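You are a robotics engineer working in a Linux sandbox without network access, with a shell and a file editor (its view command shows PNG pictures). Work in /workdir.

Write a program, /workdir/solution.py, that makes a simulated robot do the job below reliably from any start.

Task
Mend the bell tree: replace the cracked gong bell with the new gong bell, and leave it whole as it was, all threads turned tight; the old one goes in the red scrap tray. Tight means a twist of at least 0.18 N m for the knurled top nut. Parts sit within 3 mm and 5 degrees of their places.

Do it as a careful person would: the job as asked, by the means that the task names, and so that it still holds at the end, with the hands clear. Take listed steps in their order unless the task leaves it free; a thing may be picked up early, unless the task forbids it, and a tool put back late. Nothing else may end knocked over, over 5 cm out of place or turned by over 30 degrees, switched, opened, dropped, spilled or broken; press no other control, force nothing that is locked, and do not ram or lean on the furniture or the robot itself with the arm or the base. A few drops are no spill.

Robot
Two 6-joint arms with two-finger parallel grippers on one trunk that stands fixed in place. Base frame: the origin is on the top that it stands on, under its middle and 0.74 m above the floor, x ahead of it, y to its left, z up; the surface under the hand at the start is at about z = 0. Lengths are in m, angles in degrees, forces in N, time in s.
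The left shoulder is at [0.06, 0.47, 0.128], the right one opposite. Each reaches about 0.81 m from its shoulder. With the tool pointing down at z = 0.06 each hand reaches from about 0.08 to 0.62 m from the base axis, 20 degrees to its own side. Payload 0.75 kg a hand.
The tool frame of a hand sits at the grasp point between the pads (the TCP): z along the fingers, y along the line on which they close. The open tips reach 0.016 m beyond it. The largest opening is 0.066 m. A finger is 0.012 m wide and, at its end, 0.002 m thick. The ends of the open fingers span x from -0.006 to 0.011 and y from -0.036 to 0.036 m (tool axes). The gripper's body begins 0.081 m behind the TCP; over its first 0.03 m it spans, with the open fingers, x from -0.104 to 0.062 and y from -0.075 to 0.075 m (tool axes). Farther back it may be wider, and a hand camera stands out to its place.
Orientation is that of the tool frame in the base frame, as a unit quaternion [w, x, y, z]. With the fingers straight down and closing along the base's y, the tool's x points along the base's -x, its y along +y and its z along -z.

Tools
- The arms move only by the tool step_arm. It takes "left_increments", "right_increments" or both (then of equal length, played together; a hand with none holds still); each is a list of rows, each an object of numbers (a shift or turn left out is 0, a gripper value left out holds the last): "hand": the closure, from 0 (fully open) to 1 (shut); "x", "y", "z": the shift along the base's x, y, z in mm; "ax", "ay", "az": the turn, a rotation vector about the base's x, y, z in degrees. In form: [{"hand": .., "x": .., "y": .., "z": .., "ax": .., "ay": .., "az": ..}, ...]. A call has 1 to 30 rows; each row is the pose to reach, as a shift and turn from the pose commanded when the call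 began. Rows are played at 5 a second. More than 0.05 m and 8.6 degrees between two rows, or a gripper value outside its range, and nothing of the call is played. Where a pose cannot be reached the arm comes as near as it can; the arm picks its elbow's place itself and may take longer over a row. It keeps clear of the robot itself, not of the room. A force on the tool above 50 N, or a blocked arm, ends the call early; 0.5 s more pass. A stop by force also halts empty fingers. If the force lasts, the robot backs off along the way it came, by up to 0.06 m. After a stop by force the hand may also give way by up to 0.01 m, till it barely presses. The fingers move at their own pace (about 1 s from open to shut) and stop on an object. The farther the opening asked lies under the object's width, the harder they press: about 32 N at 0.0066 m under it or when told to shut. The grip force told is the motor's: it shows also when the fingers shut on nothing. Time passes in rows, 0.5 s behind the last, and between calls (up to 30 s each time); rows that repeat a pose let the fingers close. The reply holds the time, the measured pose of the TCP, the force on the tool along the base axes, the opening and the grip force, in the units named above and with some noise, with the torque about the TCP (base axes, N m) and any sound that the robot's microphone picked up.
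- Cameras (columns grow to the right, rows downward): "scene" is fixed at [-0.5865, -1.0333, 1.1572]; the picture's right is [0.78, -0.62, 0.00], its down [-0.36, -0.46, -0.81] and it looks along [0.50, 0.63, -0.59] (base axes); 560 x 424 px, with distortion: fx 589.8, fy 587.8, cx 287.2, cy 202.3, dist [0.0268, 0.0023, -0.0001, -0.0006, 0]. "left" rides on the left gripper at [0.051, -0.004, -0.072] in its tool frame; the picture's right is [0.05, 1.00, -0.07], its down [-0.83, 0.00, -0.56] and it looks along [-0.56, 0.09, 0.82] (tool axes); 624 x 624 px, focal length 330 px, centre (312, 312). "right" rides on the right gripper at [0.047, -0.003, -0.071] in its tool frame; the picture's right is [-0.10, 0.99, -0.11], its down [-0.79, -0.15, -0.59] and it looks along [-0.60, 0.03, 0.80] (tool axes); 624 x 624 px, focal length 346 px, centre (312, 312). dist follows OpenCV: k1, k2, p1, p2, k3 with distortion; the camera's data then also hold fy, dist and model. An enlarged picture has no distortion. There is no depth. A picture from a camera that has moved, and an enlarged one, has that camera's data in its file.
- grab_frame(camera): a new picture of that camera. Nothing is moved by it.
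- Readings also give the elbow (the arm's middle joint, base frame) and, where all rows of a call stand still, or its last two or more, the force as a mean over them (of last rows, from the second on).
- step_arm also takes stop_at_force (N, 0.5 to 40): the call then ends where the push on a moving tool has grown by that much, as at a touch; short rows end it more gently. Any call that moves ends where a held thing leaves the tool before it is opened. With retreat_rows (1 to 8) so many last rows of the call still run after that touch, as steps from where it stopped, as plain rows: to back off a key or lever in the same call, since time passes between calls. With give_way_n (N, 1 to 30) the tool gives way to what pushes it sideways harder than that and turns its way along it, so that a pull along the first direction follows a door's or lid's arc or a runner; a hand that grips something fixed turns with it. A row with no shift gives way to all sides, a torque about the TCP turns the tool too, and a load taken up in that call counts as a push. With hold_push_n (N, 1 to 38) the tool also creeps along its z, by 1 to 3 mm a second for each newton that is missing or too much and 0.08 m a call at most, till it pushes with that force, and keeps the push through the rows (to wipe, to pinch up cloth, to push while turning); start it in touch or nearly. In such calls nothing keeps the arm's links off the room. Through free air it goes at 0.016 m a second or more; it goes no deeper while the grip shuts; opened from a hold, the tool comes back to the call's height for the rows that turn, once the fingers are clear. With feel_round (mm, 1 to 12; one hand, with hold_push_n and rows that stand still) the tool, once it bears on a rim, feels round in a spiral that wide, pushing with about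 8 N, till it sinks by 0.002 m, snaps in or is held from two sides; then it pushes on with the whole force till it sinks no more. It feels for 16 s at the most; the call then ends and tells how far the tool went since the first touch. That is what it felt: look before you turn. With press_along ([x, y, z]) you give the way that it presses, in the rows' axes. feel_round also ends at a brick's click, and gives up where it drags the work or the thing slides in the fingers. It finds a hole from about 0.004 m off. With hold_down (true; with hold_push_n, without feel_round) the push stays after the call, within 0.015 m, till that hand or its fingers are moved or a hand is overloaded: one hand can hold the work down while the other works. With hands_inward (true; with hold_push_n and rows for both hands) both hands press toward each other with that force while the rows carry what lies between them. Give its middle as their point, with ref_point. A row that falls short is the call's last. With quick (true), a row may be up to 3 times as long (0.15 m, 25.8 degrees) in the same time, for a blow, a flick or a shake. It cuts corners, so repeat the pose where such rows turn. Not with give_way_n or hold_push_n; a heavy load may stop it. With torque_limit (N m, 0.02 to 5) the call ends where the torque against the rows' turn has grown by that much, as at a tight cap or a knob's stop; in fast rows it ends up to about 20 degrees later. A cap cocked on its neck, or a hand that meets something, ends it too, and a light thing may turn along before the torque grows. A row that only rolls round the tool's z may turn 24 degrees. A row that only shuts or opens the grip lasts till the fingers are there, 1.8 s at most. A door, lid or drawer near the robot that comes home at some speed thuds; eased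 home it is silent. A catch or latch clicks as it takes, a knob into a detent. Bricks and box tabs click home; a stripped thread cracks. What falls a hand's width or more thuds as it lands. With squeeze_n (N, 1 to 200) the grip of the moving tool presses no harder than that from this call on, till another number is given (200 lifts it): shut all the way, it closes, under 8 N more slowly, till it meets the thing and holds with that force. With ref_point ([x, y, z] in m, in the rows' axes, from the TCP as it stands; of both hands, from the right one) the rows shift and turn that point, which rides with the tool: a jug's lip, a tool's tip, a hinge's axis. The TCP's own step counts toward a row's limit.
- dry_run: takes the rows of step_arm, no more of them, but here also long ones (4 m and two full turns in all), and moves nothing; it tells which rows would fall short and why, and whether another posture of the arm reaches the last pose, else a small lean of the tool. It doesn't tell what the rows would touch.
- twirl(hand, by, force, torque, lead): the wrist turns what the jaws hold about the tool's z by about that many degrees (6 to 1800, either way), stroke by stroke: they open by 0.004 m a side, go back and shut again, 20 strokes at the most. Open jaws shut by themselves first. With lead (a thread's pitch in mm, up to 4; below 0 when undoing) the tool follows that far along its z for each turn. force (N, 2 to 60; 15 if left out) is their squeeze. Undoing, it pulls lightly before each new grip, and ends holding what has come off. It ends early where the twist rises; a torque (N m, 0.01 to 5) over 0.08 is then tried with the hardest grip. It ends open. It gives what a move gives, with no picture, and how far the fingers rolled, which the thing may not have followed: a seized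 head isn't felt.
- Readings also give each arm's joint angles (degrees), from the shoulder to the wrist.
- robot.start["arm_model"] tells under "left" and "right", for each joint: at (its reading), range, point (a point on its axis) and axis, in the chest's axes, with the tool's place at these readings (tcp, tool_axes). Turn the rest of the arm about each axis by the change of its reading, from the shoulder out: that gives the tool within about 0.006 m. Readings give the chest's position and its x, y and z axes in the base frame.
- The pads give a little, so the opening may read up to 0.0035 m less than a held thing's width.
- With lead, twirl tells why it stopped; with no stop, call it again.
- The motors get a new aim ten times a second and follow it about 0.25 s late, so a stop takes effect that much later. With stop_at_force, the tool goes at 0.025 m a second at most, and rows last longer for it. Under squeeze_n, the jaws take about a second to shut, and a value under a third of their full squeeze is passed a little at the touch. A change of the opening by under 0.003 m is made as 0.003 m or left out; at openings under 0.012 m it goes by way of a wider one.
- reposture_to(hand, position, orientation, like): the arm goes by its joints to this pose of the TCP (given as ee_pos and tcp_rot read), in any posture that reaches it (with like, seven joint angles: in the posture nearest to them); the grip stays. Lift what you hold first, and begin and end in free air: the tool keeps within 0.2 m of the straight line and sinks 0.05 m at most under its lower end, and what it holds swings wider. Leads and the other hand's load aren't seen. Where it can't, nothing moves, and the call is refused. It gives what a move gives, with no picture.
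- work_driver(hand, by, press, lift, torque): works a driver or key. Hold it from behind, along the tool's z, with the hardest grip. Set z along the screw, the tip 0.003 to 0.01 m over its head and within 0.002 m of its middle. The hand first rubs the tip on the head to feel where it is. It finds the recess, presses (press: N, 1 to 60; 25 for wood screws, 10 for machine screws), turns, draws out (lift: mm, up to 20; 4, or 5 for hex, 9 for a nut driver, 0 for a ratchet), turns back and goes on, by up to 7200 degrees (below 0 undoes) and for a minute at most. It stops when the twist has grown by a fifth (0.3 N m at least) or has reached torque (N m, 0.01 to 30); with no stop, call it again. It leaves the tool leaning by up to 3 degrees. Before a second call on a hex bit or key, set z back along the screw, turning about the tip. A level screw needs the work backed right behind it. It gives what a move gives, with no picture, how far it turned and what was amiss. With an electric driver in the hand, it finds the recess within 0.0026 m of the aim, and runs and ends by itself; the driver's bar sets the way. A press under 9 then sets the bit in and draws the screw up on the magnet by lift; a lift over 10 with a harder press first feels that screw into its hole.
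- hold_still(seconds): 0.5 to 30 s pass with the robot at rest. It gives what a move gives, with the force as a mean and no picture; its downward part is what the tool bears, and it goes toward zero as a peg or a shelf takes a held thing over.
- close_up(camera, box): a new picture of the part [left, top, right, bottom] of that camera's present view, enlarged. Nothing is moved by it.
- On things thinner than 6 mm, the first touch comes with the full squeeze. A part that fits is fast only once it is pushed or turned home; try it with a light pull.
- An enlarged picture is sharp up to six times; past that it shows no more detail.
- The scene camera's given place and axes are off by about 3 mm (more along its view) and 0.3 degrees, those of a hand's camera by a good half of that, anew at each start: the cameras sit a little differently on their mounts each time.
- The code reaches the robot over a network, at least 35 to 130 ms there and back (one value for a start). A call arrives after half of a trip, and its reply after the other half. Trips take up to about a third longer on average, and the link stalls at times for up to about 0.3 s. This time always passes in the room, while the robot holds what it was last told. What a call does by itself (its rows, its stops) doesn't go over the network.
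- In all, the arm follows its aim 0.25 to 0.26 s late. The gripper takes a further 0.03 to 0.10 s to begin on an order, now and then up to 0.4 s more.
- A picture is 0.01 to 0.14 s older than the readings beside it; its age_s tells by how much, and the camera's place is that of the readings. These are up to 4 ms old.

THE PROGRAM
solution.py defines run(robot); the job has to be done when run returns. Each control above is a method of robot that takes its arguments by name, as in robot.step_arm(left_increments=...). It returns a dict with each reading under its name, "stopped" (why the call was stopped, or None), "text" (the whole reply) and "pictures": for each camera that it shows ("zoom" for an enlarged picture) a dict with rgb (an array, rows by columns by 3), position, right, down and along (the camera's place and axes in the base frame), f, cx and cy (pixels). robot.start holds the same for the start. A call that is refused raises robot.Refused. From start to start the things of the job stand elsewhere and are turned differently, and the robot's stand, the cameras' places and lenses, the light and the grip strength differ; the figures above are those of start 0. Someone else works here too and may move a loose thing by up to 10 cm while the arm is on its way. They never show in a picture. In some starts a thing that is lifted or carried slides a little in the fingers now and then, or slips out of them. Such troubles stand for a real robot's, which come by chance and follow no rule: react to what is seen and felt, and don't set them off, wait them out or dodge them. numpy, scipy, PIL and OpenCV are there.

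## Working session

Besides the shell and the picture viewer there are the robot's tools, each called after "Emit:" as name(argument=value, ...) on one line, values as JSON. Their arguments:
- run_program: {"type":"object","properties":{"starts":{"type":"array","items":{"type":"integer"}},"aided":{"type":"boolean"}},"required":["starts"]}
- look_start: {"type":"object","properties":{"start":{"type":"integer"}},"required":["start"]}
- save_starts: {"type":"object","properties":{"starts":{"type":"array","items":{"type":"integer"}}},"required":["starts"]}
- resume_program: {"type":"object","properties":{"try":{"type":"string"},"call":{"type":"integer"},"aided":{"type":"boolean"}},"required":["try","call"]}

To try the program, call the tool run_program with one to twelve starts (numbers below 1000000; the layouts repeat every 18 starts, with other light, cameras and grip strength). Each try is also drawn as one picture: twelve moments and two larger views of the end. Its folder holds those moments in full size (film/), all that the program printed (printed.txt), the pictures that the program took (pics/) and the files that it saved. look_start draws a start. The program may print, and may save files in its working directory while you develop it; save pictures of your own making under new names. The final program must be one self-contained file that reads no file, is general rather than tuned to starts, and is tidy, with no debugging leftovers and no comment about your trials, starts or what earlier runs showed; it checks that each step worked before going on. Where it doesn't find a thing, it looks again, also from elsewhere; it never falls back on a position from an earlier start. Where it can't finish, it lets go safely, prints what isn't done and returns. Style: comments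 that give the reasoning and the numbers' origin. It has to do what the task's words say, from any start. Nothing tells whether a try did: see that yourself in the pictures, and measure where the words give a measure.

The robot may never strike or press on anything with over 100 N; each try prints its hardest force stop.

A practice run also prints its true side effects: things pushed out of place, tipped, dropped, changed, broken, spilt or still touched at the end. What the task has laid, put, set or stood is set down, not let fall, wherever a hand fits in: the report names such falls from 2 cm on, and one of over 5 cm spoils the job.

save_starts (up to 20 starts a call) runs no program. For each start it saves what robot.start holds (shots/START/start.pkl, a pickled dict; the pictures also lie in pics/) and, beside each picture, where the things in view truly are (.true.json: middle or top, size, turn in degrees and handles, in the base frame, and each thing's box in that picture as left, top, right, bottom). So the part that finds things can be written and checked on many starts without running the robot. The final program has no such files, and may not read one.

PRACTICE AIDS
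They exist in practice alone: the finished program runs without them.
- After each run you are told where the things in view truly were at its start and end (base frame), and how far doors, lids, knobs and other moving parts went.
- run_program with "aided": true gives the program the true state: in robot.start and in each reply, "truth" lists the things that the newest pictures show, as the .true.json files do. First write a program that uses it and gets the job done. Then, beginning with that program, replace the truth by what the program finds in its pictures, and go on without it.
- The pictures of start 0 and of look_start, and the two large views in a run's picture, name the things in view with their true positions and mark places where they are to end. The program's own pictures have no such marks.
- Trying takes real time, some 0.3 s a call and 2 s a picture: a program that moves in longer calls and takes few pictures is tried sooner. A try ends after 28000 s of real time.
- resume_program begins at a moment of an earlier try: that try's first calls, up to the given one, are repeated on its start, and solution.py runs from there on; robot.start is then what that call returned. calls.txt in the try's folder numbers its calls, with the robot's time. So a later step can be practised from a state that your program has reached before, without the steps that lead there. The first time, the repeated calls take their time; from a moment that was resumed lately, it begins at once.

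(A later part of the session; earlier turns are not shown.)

```bash
cd /workdir && sed -n 1,380p dev/core.py
```

```text
"""Mends the bell tree: nut off, upper bells off, cracked bell to the red tray, new bell on, all back, nut tight.

Every part is a turned shape, so one picture gives its place and lean once its outline is laid on the picture's edges.
The joint readings are some degrees off, so each arm first calibrates itself on the tree, which is known to stand
upright. A bell's bore clears the rod by less than 1 mm, so the held part and the tree are measured in one picture
just before they meet, which cancels what error is left. Lengths are in m unless marked as mm.
"""
import copy

import cv2
import numpy as np
from scipy.interpolate import PchipInterpolator
from scipy.optimize import least_squares
from scipy.spatial.transform import Rotation

MM = 0.001
UP = np.array([0.0, 0.0, 1.0])
norm = np.linalg.norm


class Trouble(Exception):
    """A step did not work and cannot be put right."""


class Missed(Trouble):
    """A part is not where it should be. It has to be looked for and taken anew."""


def unit(v):
    return v / norm(v, axis=-1, keepdims=True)


def flat(v):
    """Length as seen from above."""
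    return norm(np.asarray(v)[..., :2], axis=-1)


def turn(rotvec):
    return cv2.Rodrigues(np.asarray(rotvec, float))[0]


def turn_between(a, b):
    """Rotation vector (base axes) that takes orientation a to orientation b."""
    return Rotation.from_matrix(b @ a.T).as_rotvec()


def axes_about(axis):
    """Any orthonormal frame whose z is the given axis."""
    x = unit(np.cross([0, 1, 0] if abs(axis[1]) < 0.9 else [0, 0, 1], axis))
    return np.c_[x, np.cross(axis, x), axis]


def ring(r, z, angle):
    return np.stack(np.broadcast_arrays(r * np.cos(angle), r * np.sin(angle), z), -1)


# ---------------------------------------------------------------------------------------------------------- Shapes
# An outline is a profile of (radius, height) pairs and a list of the circles that show as lines on it. All are in
# mm, traced from hand camera pictures of a tree of middle size. The size of the tree at hand is measured as a factor.

EDGE, GROOVE = 0, 1
NUT = ([(12.65, 0), (12.65, 13.4), (7.8, 15.5), (5.95, 18.4), (8.8, 23.2), (8.8, 27.1), (3.9, 33), (1.45, 38.7)],
       [(12.65, 0, EDGE), (12.65, 13.4, EDGE), (1.45, 38.7, EDGE)])
FOOT = ([(61.2, 0), (62.7, 3.2), (62.7, 13), (61.2, 16.3), (52, 18), (49.1, 23)], [])
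ROD = ([(3.9, 20), (3.9, 187.3), (2.85, 189)], [(2.85, 189, EDGE)])
# Heights over the table: the rod's tip, and the nut's underside when it is right down and, give or take 2 mm, when it
# leaves the thread.
ROD_TIP, NUT_DOWN, NUT_FREE = 189 * MM, 179 * MM, 186.4 * MM
# The height on the tree that a picture fixes best, whatever the error in its lean: the middle of the bells.
WAIST = 120 * MM


def bell(size):
    """Outline of a bell, from the largest (0) to the smallest (4). They differ only in how far the dome flares."""
    hub, flare = 9.7, 43.3 - 5.78 * size
    dome = [(1, 0), (0.981, 5), (0.901, 9), (0.767, 13), (0.598, 16), (0.383, 18.5), (0, 21.1)]
    dome = PchipInterpolator(range(7), dome)(np.linspace(0, 6, 13)) * [flare, 1] + [hub, 0]
    return (np.r_[dome, [(hub, 33.4), (9.4, 33.8)]],
            [(hub + flare, 0, EDGE), (9.4, 33.8, EDGE), (4.35, 33.8, EDGE),
             (hub + 0.986 * flare, 3.8, GROOVE), (hub + 0.935 * flare, 7.46, GROOVE)])


class Shape:
    """Outlines stacked on one axis, given as pairs of outline and height."""

    def __init__(self, stack):
        profiles = [np.array(profile) * MM + [0, z] for (profile, _), z in stack]
        self.circles = [(r * MM, h * MM + z, kind) for (_, circles), z in stack for r, h, kind in circles]
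        ends = np.ravel([profile[[0, -1], 1] for profile in profiles])
        self.top = ends.max()
        self.z = np.unique(np.r_[np.arange(ends.min(), self.top, 1.5 * MM), ends])
        self.r = np.max([np.interp(self.z, profile[:, 1], profile[:, 0], 0, 0) for profile in profiles], axis=0)
        # The skin as rows of radius, height and slope of the normal. A corner counts with every slope it spans.
        skin = []
        for profile in profiles:
            sides = np.diff(profile, axis=0)
            slopes = np.arctan2(-sides[:, 0], sides[:, 1])
            for corner, side, slope, following in zip(profile, sides, slopes, np.r_[slopes[1:], slopes[-1]]):
                skin += [(*(corner + t * side), slope) for t in np.linspace(0, 1, int(norm(side) / (0.3 * MM)) + 2)]
                skin += [(*(corner + side), angle) for angle in np.arange(slope, following, 0.004)]
        self.skin = np.array(skin)

    def contour(self, eye, step):
        """Points of the lines that show from `eye`, about `step` apart, with their tangents and kinds."""
        # The silhouette runs where the line of sight is square to the skin's normal.
        r, z, slope = self.skin.T
        cosine = (r - np.tan(slope) * (eye[2] - z)) / max(flat(eye), 1e-6)
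        grazed = np.abs(cosine) < 1
        angle = np.arctan2(eye[1], eye[0]) + np.outer([1, -1], np.arccos(cosine[grazed])).ravel()
        r, z, slope = np.tile(self.skin[grazed], (2, 1)).T
        points, normals = ring(r, z, angle), ring(np.cos(slope), np.sin(slope), angle)
        keep = np.unique(np.round(points / step), axis=0, return_index=True)[1]
        lines = [(points[keep], np.cross(normals, eye - points)[keep], np.full(len(keep), EDGE))]
        for r, z, kind in self.circles:
            angle = np.linspace(0, 2 * np.pi, max(8, int(2 * np.pi * r / step)), endpoint=False)
            lines.append((ring(r, z, angle), ring(1, 0, angle + np.pi / 2), np.full(len(angle), kind)))
        points, tangents, kinds = map(np.concatenate, zip(*lines))
        shown = ~self.hides(points, eye)
        return points[shown], unit(tangents[shown]), kinds[shown]

    def hides(self, points, eye):
        """For each point, whether the line from it to the eye passes through the shape."""
        t = (self.z - points[:, 2:]) / (eye[2] - points[:, 2:] + 1e-9)
        x, y = (points[:, [i]] + t * (eye[i] - points[:, [i]]) for i in (0, 1))
        return ((t > 1e-4) & (t < 1) & (np.hypot(x, y) < self.r - 0.3 * MM)).any(1)


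class Body:
    """A shape at a place: the middle of its underside, its axis and its size.

    After a fit, `match` is the share of its outline that lies on clear edges and `shown` the share that is in view.
    """

    def __init__(self, shape, origin, axis=UP, scale=1.0):
        self.shape, self.origin, self.axis = shape, np.array(origin, float), np.array(axis, float)
        self.scale, self.match, self.shown = scale, 0.0, 0.0

    def moved(self, p, R=np.eye(3)):
        return Body(self.shape, p + R @ self.origin, R @ self.axis, self.scale)

    def seen_from(self, p, R):
        """The body in the frame that has this pose."""
        return self.moved(-R.T @ p, R.T)

    def hull(self, margin=0.0):
        r, z = self.shape.r[:, None] * self.scale + margin, self.shape.z[:, None] * self.scale
        return self.origin + ring(r, z, np.arange(32) * np.pi / 16).reshape(-1, 3) @ axes_about(self.axis).T

    def at(self, height):
        return self.origin + self.axis * self.scale * height

    def footing(self):
        """The point of the ground under a part, whether it stands or lies: below its thick end, at its lowest level."""
        return np.r_[self.at(7 * MM)[:2], self.hull()[:, 2].min()]

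    def stands(self):
        return self.axis[2] > 0.9


# -------------------------------------------------------------------------------------------------------- Pictures

OPENING = 0.066
# Corners of a finger as its own camera sees it, in tool axes with y counted from the pad's face: a point up the outer
# edge, the three corners of the tip, and a point up the pad's far edge. Triangulated from pictures at several openings.
FINGER = MM * np.array([[13.12, 10.29, -3.29], [9.14, 1.42, 16.71], [9.14, -0.1, 16.71], [-0.62, -0.24, 16.46],
                        [-9.69, 2.29, -8.54]])
# The middle of the pads' last centimetre, which is what holds a bell's hub.
PAD = MM * np.array([3.5, 0, 11.5])


class View:
    """A hand camera's picture, with the camera's place `c`, its axes `R` and a mask of the pixels that count."""

    def __init__(self, picture):
        self.c = np.array(picture['position'], float)
        self.R = Rotation.from_matrix([picture['right'], picture['down'], picture['along']]).as_matrix()
        self.f = picture['f']
        self.mid = np.array([picture['cx'], picture['cy']]) - 0.5
        self.rgb = cv2.GaussianBlur(np.array(picture['rgb'], 'f4'), (0, 0), 0.7)
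        self.free = np.pad(np.ones(np.array(self.rgb.shape[:2]) - 8, 'u1'), 4)
        self.q = self.clarity = None

    def px(self, points):
        d = (points - self.c) @ self.R.T
        return self.mid + self.f * d[..., :2] / np.maximum(d[..., 2:], 1e-3)

    def ray(self, uv):
        return unit(np.r_[(np.asarray(uv, float) - self.mid) / self.f, 1] @ self.R)

    def on_level(self, uv, z):
        d = self.ray(uv)
        return self.c + d * (z - self.c[2]) / min(d[2], -1e-3)

    def sample(self, uv, image=None):
        uv = uv.astype('f4')
        return cv2.remap(self.rgb if image is None else image, uv[..., 0], uv[..., 1], cv2.INTER_LINEAR,
                         borderMode=cv2.BORDER_REPLICATE)

    def shows(self, uv):
        uv = np.clip(np.round(uv), 0, np.array(self.free.shape[::-1]) - 1).astype(int)
        return self.free[uv[..., 1], uv[..., 0]] > 0

    def colours(self):
        """The picture relative to the grey of the table, which takes out the camera's cast and exposure."""
        rgb = cv2.GaussianBlur(self.rgb, (0, 0), 1.2) + 1
        pixels = rgb[self.free > 0][::7]
        grey = pixels[(np.ptp(pixels, axis=1) < 0.3 * pixels.max(1)) & (pixels.max(1) > 50)]
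        return rgb / np.median(grey if len(grey) > 100 else pixels, axis=0)

    def unshaded(self):
        """The view with all pixels equally bright, so that shadows and grooves make no edges."""
        view = copy.copy(self)
        view.rgb = 500 * (self.rgb + 5) / (self.rgb + 5).sum(2, keepdims=True)
        return view

    def blank(self, points):
        cv2.fillPoly(self.free, [np.round(self.px(points)).astype('i4')], 0)

    def without(self, *bodies):
        view = copy.copy(self)
        view.free = self.free.copy()
        for body in bodies:
            outline = np.clip(np.round(self.px(body.hull(1.5 * MM))), -9999, 9999).astype('i4')
            cv2.fillConvexPoly(view.free, cv2.convexHull(outline), 0)
        return view


def edges(view, body, reach):
    """Looks for the body's outline in a picture, about `reach` pixels to either side of where it is expected.

    For a point every 5 pixels it gives the way across the line, how far along that the edge is, and how clear.
    """
    F = axes_about(body.axis)
    eye = F.T @ (view.c - body.origin) / body.scale
    step = max(0.4 * MM, 5 * norm(eye - UP * body.shape.top * 0.7) / view.f)
    points, tangents, kinds = body.shape.contour(eye, step)
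    points = body.origin + body.scale * points @ F.T
    seen = view.shows(view.px(points))
    if seen.sum() < 10:
        return None
    points, tangents, kinds = points[seen], tangents[seen], kinds[seen]
    uv = view.px(points)
    along = unit(view.px(points + 1e-4 * tangents @ F.T) - uv)
    across = along[:, ::-1] * [-1, 1]
    k = np.arange(-np.ceil(2 * reach) - 2, np.ceil(2 * reach) + 2.1, 0.5)
    line = uv[:, None] + k[:, None] * across[:, None]
    rgb = np.mean([view.sample(line + a * along[:, None]) for a in (-2, -1, 0, 1, 2)], axis=0)
    # An edge is a step in colour over 2 pixels, a groove a dark line 4 pixels wide. Both count against the brightness.
    grey = rgb.sum(2)
    groove = np.maximum(0, np.minimum(grey[:, 8:], grey[:, :-8]) - grey[:, 4:-4])
    g = np.where(kinds[:, None] == GROOVE, groove, norm(rgb[:, 6:-2] - rgb[:, 2:-6], axis=2))
    g /= rgb.mean((1, 2))[:, None] + 20
    k, before, here, after = k[5:-5], g[:, :-2], g[:, 1:-1], g[:, 2:]
    # A contrast of 0.15 stands well above the grain and counts as half clear.
    clear = ((here >= after) & (here > before)) * here ** 2 / (here ** 2 + 0.15 ** 2)
    best = np.arange(len(uv)), (clear * (1 + here) * np.exp(-0.5 * (k / reach) ** 2)).argmax(1)
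    vertex = (after - before)[best] / ((2 * here - before - after)[best] + 1e-9)
    return dict(points=points, kinds=kinds, uv=uv, across=across, gap=k[best[1]] + 0.25 * np.clip(vertex, -1, 1),
                clear=clear[best], shown=seen.mean())


# Reaches in pixels for the rounds of a fit: the coarse ones catch the outline, the fine ones settle it.
COARSE, FINE = (12, 9, 6, 4), (3, 2, 1.5, 1.2)
FIXED = 1e-5


def fit(view, body, reaches, shift, lean, pivot):
    """Moves a body until its outline lies on the picture's edges.

    `shift` and `lean` (radians) tell how far off the given place may be; it leans about the height `pivot`.
    """
    prior = np.r_[np.broadcast_to(shift, 3), lean, lean]
    F = axes_about(body.axis)
    x = np.zeros(5)
    now = body.moved(0)
    for reach in reaches:
        found = edges(view, now, reach)
        if not found:
            return body.moved(0)
        points, gap = found['points'], found['gap']
        lever = points - now.at(pivot)
        motions = [*np.eye(3), np.cross(F[:, 1], lever), np.cross(-F[:, 0], lever)]
        A = np.array([((view.px(points + 1e-5 * m) - found['uv']) * found['across']).sum(1) for m in motions]).T / 1e-5
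        dx = np.zeros(5)
        # Edges that do not agree with the rest lose their weight. Neighbours err alike, so four count as one.
        for width in np.geomspace(reach, max(0.5, reach / 4), 5):
            w = found['clear'] / (1 + ((gap - A @ dx) / width) ** 2) ** 2 / 4
            dx = np.linalg.solve((A.T * w) @ A + np.diag(prior ** -2.0), (A.T * w) @ gap - x / prior ** 2)
        x += dx
        axis = unit(body.axis + F[:, :2] @ x[3:])
        now = Body(body.shape, body.at(pivot) + x[:3] - axis * body.scale * pivot, axis, body.scale)
        now.match = float(np.mean(found['clear'] * np.exp(-0.5 * (1.5 * (gap - A @ dx) / reach) ** 2)))
        now.shown = found['shown']
    return now


def best_of(bodies):
    return max(bodies, key=lambda body: body.match, default=None)


def best_fit(view, guesses, **freedom):
    """The best fit from any of the guesses. Each is also caught by colour alone, in case a shadow draws it off."""
    return best_of(fit(view, fit(first, guess, COARSE, **freedom), FINE, **freedom)
                   for first in (view, view.unshaded()) for guess in guesses)


def slide(view, body, span):
    """Slides the body's outline over the picture, up to `span` pixels each way, to where most edges run along it."""
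    found = edges(view, body, 1)
    if not found:
        return body
    image = cv2.GaussianBlur(np.log(view.rgb + 20), (0, 0), 1.0)
    gx, gy = cv2.Sobel(image, cv2.CV_32F, 1, 0) / 4, cv2.Sobel(image, cv2.CV_32F, 0, 1) / 4
    total = (gx ** 2 + gy ** 2).sum(2) + 0.1 ** 2
    ways = np.round(np.arctan2(*found['across'].T[::-1]) / (np.pi / 8)).astype(int) % 8
    size = 2 * span + 1
    score = np.zeros((size, size), 'f4')
    for way in range(8):
        agree = ((gx * np.cos(way * np.pi / 8) + gy * np.sin(way * np.pi / 8)) ** 2).sum(2) / total
        agree = cv2.GaussianBlur(cv2.dilate((agree ** 3 * view.free).astype('f4'), np.ones((3, 3))), (0, 0), 1.5)
        agree = np.pad(agree, span, constant_values=0.05)
        for u, v in np.round(found['uv'][(ways == way) & (found['kinds'] == EDGE)]).astype(int):
            score += agree[v:v + size, u:u + size]
    v, u = np.unravel_index(score.argmax(), score.shape)
    centre = found['uv'].mean(0)
    Q = turn(np.cross(view.ray(centre), view.ray(centre + [u - span, v - span])))
    return body.moved(view.c - Q @ view.c, Q)


def tints(rgb):
    """Hue (degrees), saturation and brightness."""
    return cv2.cvtColor(rgb.astype('f4'), cv2.COLOR_RGB2HSV).transpose(2, 0, 1)


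def disc(radius):
    return cv2.getStructuringElement(cv2.MORPH_ELLIPSE, (2 * int(radius) + 1,) * 2)


def brass_patches(view, radius):
    """Middles of the patches with the hue of brass (about 50 degrees) and at least this radius, largest first."""
    hue, saturation, value = tints(view.colours())
    brass = ((hue > 28) & (hue < 70) & (saturation > 0.35) & (value > 0.15)).astype('u1') * view.free
    brass = cv2.morphologyEx(brass, cv2.MORPH_CLOSE, disc(radius / 2 + 1))
    _, _, stats, centres = cv2.connectedComponentsWithStats(cv2.morphologyEx(brass, cv2.MORPH_OPEN, disc(radius)))
    return [centres[i + 1] for i in np.argsort(-stats[1:, cv2.CC_STAT_AREA])]


class Plan:
    """The table seen from above: each cell's ground, by the vote of the pictures that show it."""

    CELL = 3 * MM
    BARE, RED, GREEN, COLOURED = range(4)

    def __init__(self, views, tree):
        # It spans all that the hands reach, on a level halfway between the table and the trays' floors.
        x, y = np.arange(-0.1, 0.6, self.CELL), np.arange(-0.6, 0.6, self.CELL)
        self.places = np.stack(np.meshgrid(x, y, tree.origin[2] + 3 * MM, indexing='ij'), -1)[:, :, 0]
        self.votes = sum(self.flatten(view, [tree]) for view in views)

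    def flatten(self, view, standing):
        uv = view.px(self.places)
        hue, saturation, value = tints(view.sample(uv, view.colours()))
        # Bare table is grey and even. Its speckles and soft shadows stay under a step of 14 percent.
        step = cv2.morphologyEx(np.log(value + 0.05), cv2.MORPH_GRADIENT, disc(1))
        bare = (saturation < 0.2) & (value > 0.35) & (cv2.dilate(step, disc(1)) < 0.14)
        red = ((hue > 320) | (hue < 16)) & (saturation > 0.3)
        green = (hue > 100) & (hue < 200) & (saturation > 0.2)
        # From lower than 30 degrees, things hide too much of the ground behind them.
        seen = view.without(*standing).shows(uv) & (unit(self.places - view.c)[..., 2] < -0.5)
        return np.where(np.dstack([bare, red, green, saturation > 0.3]), 1, -1) * seen[..., None]

    def renew(self, view, standing, spot, radius):
        """Takes in a new picture of the ground round a spot. The hand's shadow lies on it, so only colour counts."""
        votes = self.flatten(view, standing)
        votes[..., self.BARE] = np.minimum(self.votes[..., self.BARE], -votes[..., self.COLOURED])
        fresh = (votes[..., self.RED] != 0) & (self.distance(spot) < radius)
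        self.votes[fresh] = votes[fresh]

    def distance(self, spot):
        return flat(self.places - spot)
```

```bash
cd /workdir && sed -n 380,720p dev/core.py
```

```text
        return flat(self.places - spot)

    def room(self, ground):
        """For each cell, how far the ground of this kind reaches all round it."""
        mask = cv2.medianBlur((self.votes[..., ground] > 0).astype('u1'), 3)
        return cv2.distanceTransform(np.pad(mask, 1), cv2.DIST_L2, 5)[1:-1, 1:-1] * self.CELL

    def room_at(self, ground, spot):
        return self.room(ground).flat[self.distance(spot).argmin()]

    def is_tray(self, spot):
        return self.room_at(self.RED, spot) + self.room_at(self.GREEN, spot) > 0

    def best(self, merit):
        return self.places[np.unravel_index(merit.argmax(), merit.shape)].copy()


# ------------------------------------------------------------------------------------------------------------ Arms

# Of the seven joint readings, the third is a dummy.
JOINTS = [0, 1, 3, 4, 5, 6]
# The joints are springs with friction. From how the joint readings trail their aims: the give per N m, and how far the
# aim stands from the pose that the rows count from.
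SOFTNESS = np.radians([1.3, 0.46, 0.52, 2.0, 0.95, 4.0])
SAG = np.radians([0, 0.5, -0.6, 0, 1.2, 0])
# Friction alone shows as up to 5 N in the upward force reading, so more than this is a touch.
TOUCH = 8
# Spread of the errors that the calibration allows for: the six joint readings (the wrist has most of the stated 2 to
# 6 degrees), then the camera's turn and shift on its bracket.
ERRORS = np.r_[np.radians([1.5, 0.4, 0.4, 3, 3, 2, 0.15, 0.15, 0.15]), [0.3 * MM] * 3]
# A sighting that is off by more than this many times its own scatter has been fitted to the wrong edges.
MISFIT = 6


class Arm:
    """One arm and its camera. Poses (p, R) are where the tool truly is, as far as the calibration tells."""

    def __init__(self, robot, side):
        self.robot, self.side = robot, side
        model = robot.start['arm_model'][side]
        chest = np.array(robot.start['chest position'])
        # The arms are mirrored. Here the last joint of both counts clockwise from behind, the way that tightens.
        self.signs = np.r_[np.ones(5), np.sign(np.dot(model['axis'][-1], model['tool_axes'][2]))]
        self.rest = np.radians(model['at'])[JOINTS] * self.signs
        self.limits = np.radians(model['range'])[JOINTS]
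        self.points = np.array(model['point'])[JOINTS] + chest
        self.axes = unit(np.array(model['axis'])[JOINTS]) * self.signs[:, None]
        self.tcp = np.array(model['tcp']) + chest
        self.tool = Rotation.from_matrix(np.array(model['tool_axes']).T).as_matrix()
        self.shoulder = self.points[1]
        self.offsets = np.zeros(6)  # true joint angles less their readings
        self.lead = np.zeros(6)  # the motors' aim less the readings
        self.held = None  # the part in the fingers, as a body in the tool frame
        self.sightings = []  # views of the tree, each with the tree as a body in the camera's frame
        self.clarity = 0.5  # the match that the tree gives in this camera, which goes by its sharpness and light
        self.take(robot.start)
        view = View(robot.start['pictures'][side])
        self.mount, self.mount_axes = self.tool.T @ (view.c - self.tcp), view.R @ self.tool
        self.eye = self.finger_eye = self.find_fingers(view)
        self.camera_axes = self.mount_axes

    def find_fingers(self, view):
        """The camera's place in the tool frame, from where the edges of the dark, open fingers show."""
        points, along = [], []
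        for a, b, count in zip(FINGER, FINGER[1:], (16, 2, 8, 16)):
            points += [a + (b - a) * (i + 1) / (count + 1) + [0, OPENING / 2, 0] for i in range(count)]
            along += [unit(b - a)] * count
        points, along = np.r_[points, np.multiply(points, [1, -1, 1])], np.r_[along, np.multiply(along, [-1, 1, -1])]
        view.c, view.R = self.mount, self.mount_axes
        stiffness = (2 * MM) ** -2  # the given place is good to about 2 mm
        for reach in (16, 12, 8, 5, 3, 2):
            uv = view.px(points)
            outward = unit(view.px(points + 1e-4 * along) - uv)[:, ::-1] * [-1, 1]
            k = np.arange(-2 * reach, 2 * reach + 0.1, 0.5)
            grey = view.sample(uv[:, None] + k[:, None] * outward[:, None]).mean(2)
            rise, k = grey[:, 2:] - grey[:, :-2], k[1:-1]
            best = (rise / (grey[:, :-2] + 10) * np.exp(-0.5 * (k / reach) ** 2)).argmax(1)
            near = np.maximum(rise, 0) ** 2 * (np.abs(k - k[best, None]) < 2.6) + 1e-9
            gap, steep = (near * k).sum(1) / near.sum(1), near.max(1)
            A = np.array([((view.px(points - 1e-5 * e) - uv) * outward).sum(1) for e in np.eye(3)]).T / 1e-5
            dx = np.zeros(3)
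            for width in (reach, reach / 2, reach / 3):
                w = steep / (steep + 25) / (1 + ((gap - A @ dx) / width) ** 2) ** 2
                dx = np.linalg.solve((A.T * w) @ A + stiffness * np.eye(3),
                                     (A.T * w) @ gap - stiffness * (view.c - self.mount))
            view.c = view.c + dx
        return view.c

    # Where the arm is

    def chain(self, q):
        """The tool's pose at these joint angles, and each joint's place and axis."""
        R, t, points, axes = np.eye(3), np.zeros(3), [], []
        for point, axis, angle in zip(self.points, self.axes, q - self.rest):
            points.append(R @ point + t)
            axes.append(R @ axis)
            R = R @ turn(axis * angle)
            t = points[-1] - R @ point
        return R @ self.tcp + t, R @ self.tool, np.array(points), np.array(axes)

    def solve(self, p, R, q):
        """Joint readings near q at which the tool truly has this pose, and by how much they miss it."""
        for _ in range(60):
            p1, R1, points, axes = self.chain(q + self.offsets)
            error = np.r_[p - p1, 0.2 * turn_between(R1, R)]  # a turn counts at the hand's length
            if norm(error) < 1e-5:
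                break
            J = np.r_[np.cross(axes, p1 - points).T, 0.2 * axes.T]
            dq = np.linalg.solve(J.T @ J + 1e-5 * np.eye(6), J.T @ error)
            q = np.clip(q + dq / max(1, np.abs(dq).max() / 0.3), *self.limits.T)
        return q, norm(error)

    def take(self, reply):
        """Takes in a reply. Its joint angles, rounded to 0.1 degrees, are refined by the tool's and elbow's places."""
        self.reply = reply
        q = coarse = np.radians(self.read('joint angles'))[JOINTS] * self.signs
        R = Rotation.from_quat(np.roll(self.read('tcp_rot'), -1)).as_matrix()
        for _ in range(2):
            p1, R1, points, axes = self.chain(q)
            elbow = np.cross(axes, points[2] - points).T * [1, 1, 0, 0, 0, 0]
            A = np.r_[np.cross(axes, p1 - points).T / 1e-4, axes.T / 2e-3, elbow / 2e-4, np.eye(6) / 1e-3]
            b = np.r_[(self.read('ee_pos') - p1) / 1e-4, turn_between(R1, R) / 2e-3,
                      (self.read('elbow') - points[2]) / 2e-4, (coarse - q) / 1e-3]
            q = q + np.linalg.lstsq(A, b, rcond=None)[0]
        self.q = q

    def read(self, name):
        return np.array(self.reply[f'{self.side}_{name}'])

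    def pose(self, q=None):
        return self.chain((self.q if q is None else q) + self.offsets)[:2]

    def rolled(self):
        return np.degrees(self.q[5])

    def held_tilt(self):
        """The tilt of the hand at which the held part is upright."""
        return np.degrees(np.arctan2(*-self.held.axis[[0, 2]]))

    def force(self):
        return self.reply.get(f'{self.side}_mean force', self.read('ft_force'))

    def torques(self):
        """What the readings of force and torque come to in each joint."""
        _, _, points, axes = self.chain(self.q)
        return np.cross(axes, points[4] - points) @ self.force() + axes @ self.read('wrist_torque')

    def band(self, q):
        """Middle and half width of the band in which the motors' aim can lead the joints without moving them.

        The torques (N m) are what the readings show in free air. Those of the shoulder grow with its load.
        """
        out = flat(self.chain(q)[2][4] - self.shoulder)
        return -SOFTNESS * [0, 1.35 * out, 0.12, 0, 0, 0], SOFTNESS * [0.09, 3.5 * out, 0.78, 0.06, 0.2, 0.02]

    # Poses

    def facing(self, p, tilt=0.0, roll=0.0):
        """Tool orientation at p: camera toward the shoulder, fingers down and leaning away from it by `tilt`."""
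        azimuth = np.arctan2(*(p - self.shoulder)[1::-1])
        down = np.diag([-1.0, 1, -1])
        return turn(UP * azimuth) @ turn([0, -np.radians(tilt), 0]) @ down @ turn(UP * np.radians(roll))

    def tilt_for(self, *points, stretch=0.575):
        """Least tilt that keeps the wrist within `stretch` of the shoulder at these points, so the elbow stays bent."""
        length = norm(self.tcp - self.points[4])
        for tilt in range(60):
            if all(norm(p - length * self.facing(p, tilt)[:, 2] - self.shoulder) <= stretch for p in points):
                break
        return tilt

    def beside(self, p, back=0.0, side=0.0, up=0.0):
        """A point given as seen from the shoulder: short of p, to its left, above it."""
        out = unit((p - self.shoulder) * [1, 1, 0])
        return p - back * out + side * np.cross(UP, out) + up * UP

    def line(self, p, R, step=0.025, q=None):
        """Joint readings along the straight way to a pose, in steps that stay well within a row's limits."""
        q = self.q if q is None else q
        p0, R0 = self.pose(q)
        rotvec = turn_between(R0, R)
        count = int(np.ceil(max(norm(p - p0) / step, norm(rotvec) / np.radians(6), 1)))
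        path = []
        for t in np.arange(1, count + 1) / count:
            q, miss = self.solve(p0 + t * (p - p0), turn(t * rotvec) @ R0, q)
            if miss > 0.02:
                raise Trouble(f'the {self.side} arm cannot reach {np.round(p, 2)}')
            path.append(q)
        return path

    # Moving

    def rows(self, rows, **options):
        self.take(self.robot.step_arm(**{f'{self.side}_increments': rows}, **options))
        # The torques tell where the aim now stands. Beyond the friction band they grow three times as fast.
        middle, width = self.band(self.q)
        lead = -SOFTNESS * self.torques() - middle
        self.lead = middle + lead / 3 + np.clip(lead, -width, width) * 2 / 3
        if self.held and self.read('gripper_width') < 0.012:  # no part is thinner than 18 mm where it is held
            self.held = None
            raise Missed('a part left the fingers')
        return self.reply

    def aim(self, aims, opening=None):
        """Plays joint aims as rows, in as many calls as it takes. False if a call was stopped."""
        last = self.q + self.lead
        aims = [*np.linspace(last, aims[0], int(np.abs(aims[0] - last).sum() / np.radians(4)) + 2)[1:-1], *aims]
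        for batch in np.array_split(aims, (len(aims) + 22) // 23):  # 23 rows stay under half a turn
            p0, R0 = self.chain(last - SAG)[:2]
            rows = []
            for last in batch:
                p, R = self.chain(last - SAG)[:2]
                row = np.r_[(p - p0) / MM, np.degrees(turn_between(R0, R))]
                rows.append(dict(zip(('x', 'y', 'z', 'ax', 'ay', 'az'), row.tolist())))
            if opening is not None:
                rows[0]['hand'] = 1 - opening / OPENING
            if self.rows(rows)['stopped']:
                return False
        return True

    def play(self, path, wait=2, opening=None):
        """Takes the joints along a path. Each aim runs ahead by the joint's friction, so that the joint arrives."""
        aims, last, way = [], self.q, np.zeros(6)
        for q in path:
            way = np.clip(way + (q - last) / np.radians(0.02), -1, 1)
            middle, width = self.band(q)
            aims.append(q + middle + way * width)
            last = q
        if self.aim(aims + aims[-1:] * wait, opening):
            # A joint that has moved, on purpose or not, rests at its band's edge. That is surer than the torques.
            dragged = np.sign(self.q - last) * (np.abs(self.q - last) > np.radians([0.04, 0.04, 0.06, 0.1, 0.06, 0.2]))
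            self.lead = middle + np.where(way == 0, dragged, way) * width

    def move(self, p, R=None, step=0.025, **options):
        self.play(self.line(p, self.pose()[1] if R is None else R, step), **options)

    def settle(self, p, R, point, across):
        """Corrects the pose until this point of the tool is within `across` of its place, and 1 mm in height.

        A move of all joints scatters by half a millimetre, so the last of it is left to the base and the wrist,
        which have the least friction. The demands ease with each try.
        """
        for slack in np.linspace(1, 2, 12):
            p1, R1, points, axes = self.chain(self.q + self.offsets)
            if self.force()[2] > TOUCH:  # the fingertips stand on something: stay above it
                p = np.r_[p[:2], max(p[2], p1[2] + 1.5 * MM)]
            error = p + R @ point - p1 - R1 @ point
            levers = np.cross(axes, p1 + R1 @ point - points)[[0, 4], :2]
            dq = np.linalg.pinv(levers.T, 0.1) @ error[:2]
            dq *= np.abs(dq) * norm(levers, axis=1) > across * slack
            if abs(error[2]) > MM * slack or norm(turn_between(R1, R) - axes[4] * dq[1]) > np.radians(0.7) * slack:
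                self.move(p, R)
            elif dq.any():
                self.play([self.q + [dq[0], 0, 0, 0, dq[1], 0]])
            else:
                return

    def roll(self, to=None, push=0.0, wait=2):
        """Rolls the hand about what it holds, to this angle of the last joint, and pushes down with this force.

        4 N from the side would tip the tree. So the push is shared out among the joints as a force, not a shift,
        and the held part is kept in its place by the base and the wrist, which have the least friction.
        """
        p, R, points, axes = self.chain(self.q + self.offsets)
        point = self.held.origin if self.held else np.zeros(3)
        levers = np.cross(axes, p + R @ point - points)
        first = self.q + self.band(self.q)[0] - push * SOFTNESS * levers[:, 2]
        by = 0 if to is None else np.radians(to) - self.q[5]
        aims = []
        for angle in np.linspace(0, by, int(abs(by) / np.radians(7.5)) + 2):
            base, wrist = np.linalg.solve(levers[[0, 4], :2].T, R[:2] @ (point - turn(UP * angle) @ point))
            aims.append(first + [base, 0, 0, 0, wrist, angle])
        self.aim(aims + aims[-1:] * wait)

    def grip(self, opening):
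        """Moves the fingers with the joints slack, so that the arm neither shoves a part nor springs off it."""
        self.play([self.q], wait=4, opening=opening)
        self.rows([{'hand': 1 - opening / OPENING}] * 3)
        return self.read('gripper_width')

    def let_go(self):
        """Opens to 45 mm, which leaves 10 mm on either side of the nut."""
        self.held = None
        self.play([self.q])
        self.grip(0.045)

    def rise_to(self, height):
        """Takes the open hand up, the first 12 mm slowly: a part that clings to a pad then slides off it unlifted."""
        p, R = self.pose()
        path = self.line(p + 12 * MM * UP, R, MM)
        self.play(path + self.line(np.r_[p[:2], height], R, 0.015, path[-1]))

    # The camera

    def look(self):
        """A new view, placed by the calibration, with the fingers masked out."""
        view = View(self.robot.grab_frame(camera=self.side)['pictures'][self.side])
        R = view.R.T @ self.mount_axes
        view.q = self.solve(view.c - R @ self.mount, R, self.q - self.offsets)[0] + self.offsets
        view.c, view.R, view.clarity = self.eye, self.camera_axes, self.clarity
        outer, *tip, inner = FINGER + [0, self.read('gripper_width') / 2, 0]
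        # The fingers' edges are drawn on beyond the picture's border, and the mask is 0.7 mm wider all round.
        knuckle, root = tip[0] + 1.6 * (outer - tip[0]), tip[2] + 2.6 * (inner - tip[2])
        outline = np.array([knuckle + [0, 0.1, 0], knuckle, *tip, root, root + [-0.03, 0.1, 0]])
        outline += 0.7 * MM * np.array([[1, 1, 1, 1, -1, -1, 0], [0, 0, 0, -1, -1, -1, 0], [0, 0, 1, 1, 1, 0, 0]]).T
        for mirror in (1, -1):
            view.blank(outline * [1, mirror, 1])
        return self.place(view)

    def place(self, view):
        p, R = self.pose(view.q)
        view.c, view.R = p + R @ self.eye, self.camera_axes @ R.T
        return view

    def correct(self, errors):
        """Applies a calibration. The camera turns about the pads, so that the fingers stay where they were seen."""
        Q = turn(errors[6:9])
        self.offsets = errors[:6]
        self.eye = PAD + Q @ (self.finger_eye - PAD) + errors[9:]
        self.camera_axes = self.mount_axes @ Q.T


def calibrate(arms, tree):
    """Corrects the arms so that all their sightings show one upright tree. Gives that tree and each sighting's misfit.

    A misfit counts in units of what one picture tells: 0.3 mm across, 0.7 mm in depth and 0.003 radians in lean.
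    """
    def misfit(x):
        rows = [[(x[3] - 1) / 0.04], x[4:]]
        for arm, errors in zip(arms, x[4:].reshape(-1, 12)):
            arm.correct(errors * ERRORS)
            for view, seen in arm.sightings:
                arm.place(view)
                waist = seen.at(WAIST) * x[3] / seen.scale
                off = view.R @ (x[:3] + x[3] * WAIST * UP - view.c) - waist
                rows += [off @ axes_about(unit(waist)) / MM / [0.3, 0.3, 0.7], (seen.axis @ view.R)[:2] / 0.003]
        return np.concatenate(rows)

    x = least_squares(misfit, np.r_[tree.origin[:2], 0, 1, np.zeros(12 * len(arms))], x_scale='jac').x
    x = least_squares(misfit, x, loss='soft_l1', f_scale=2, x_scale='jac').x
    return Body(tree.shape, x[:3], UP, x[3]), np.abs(misfit(x)[len(x) - 3:].reshape(-1, 5)).max(1)
```

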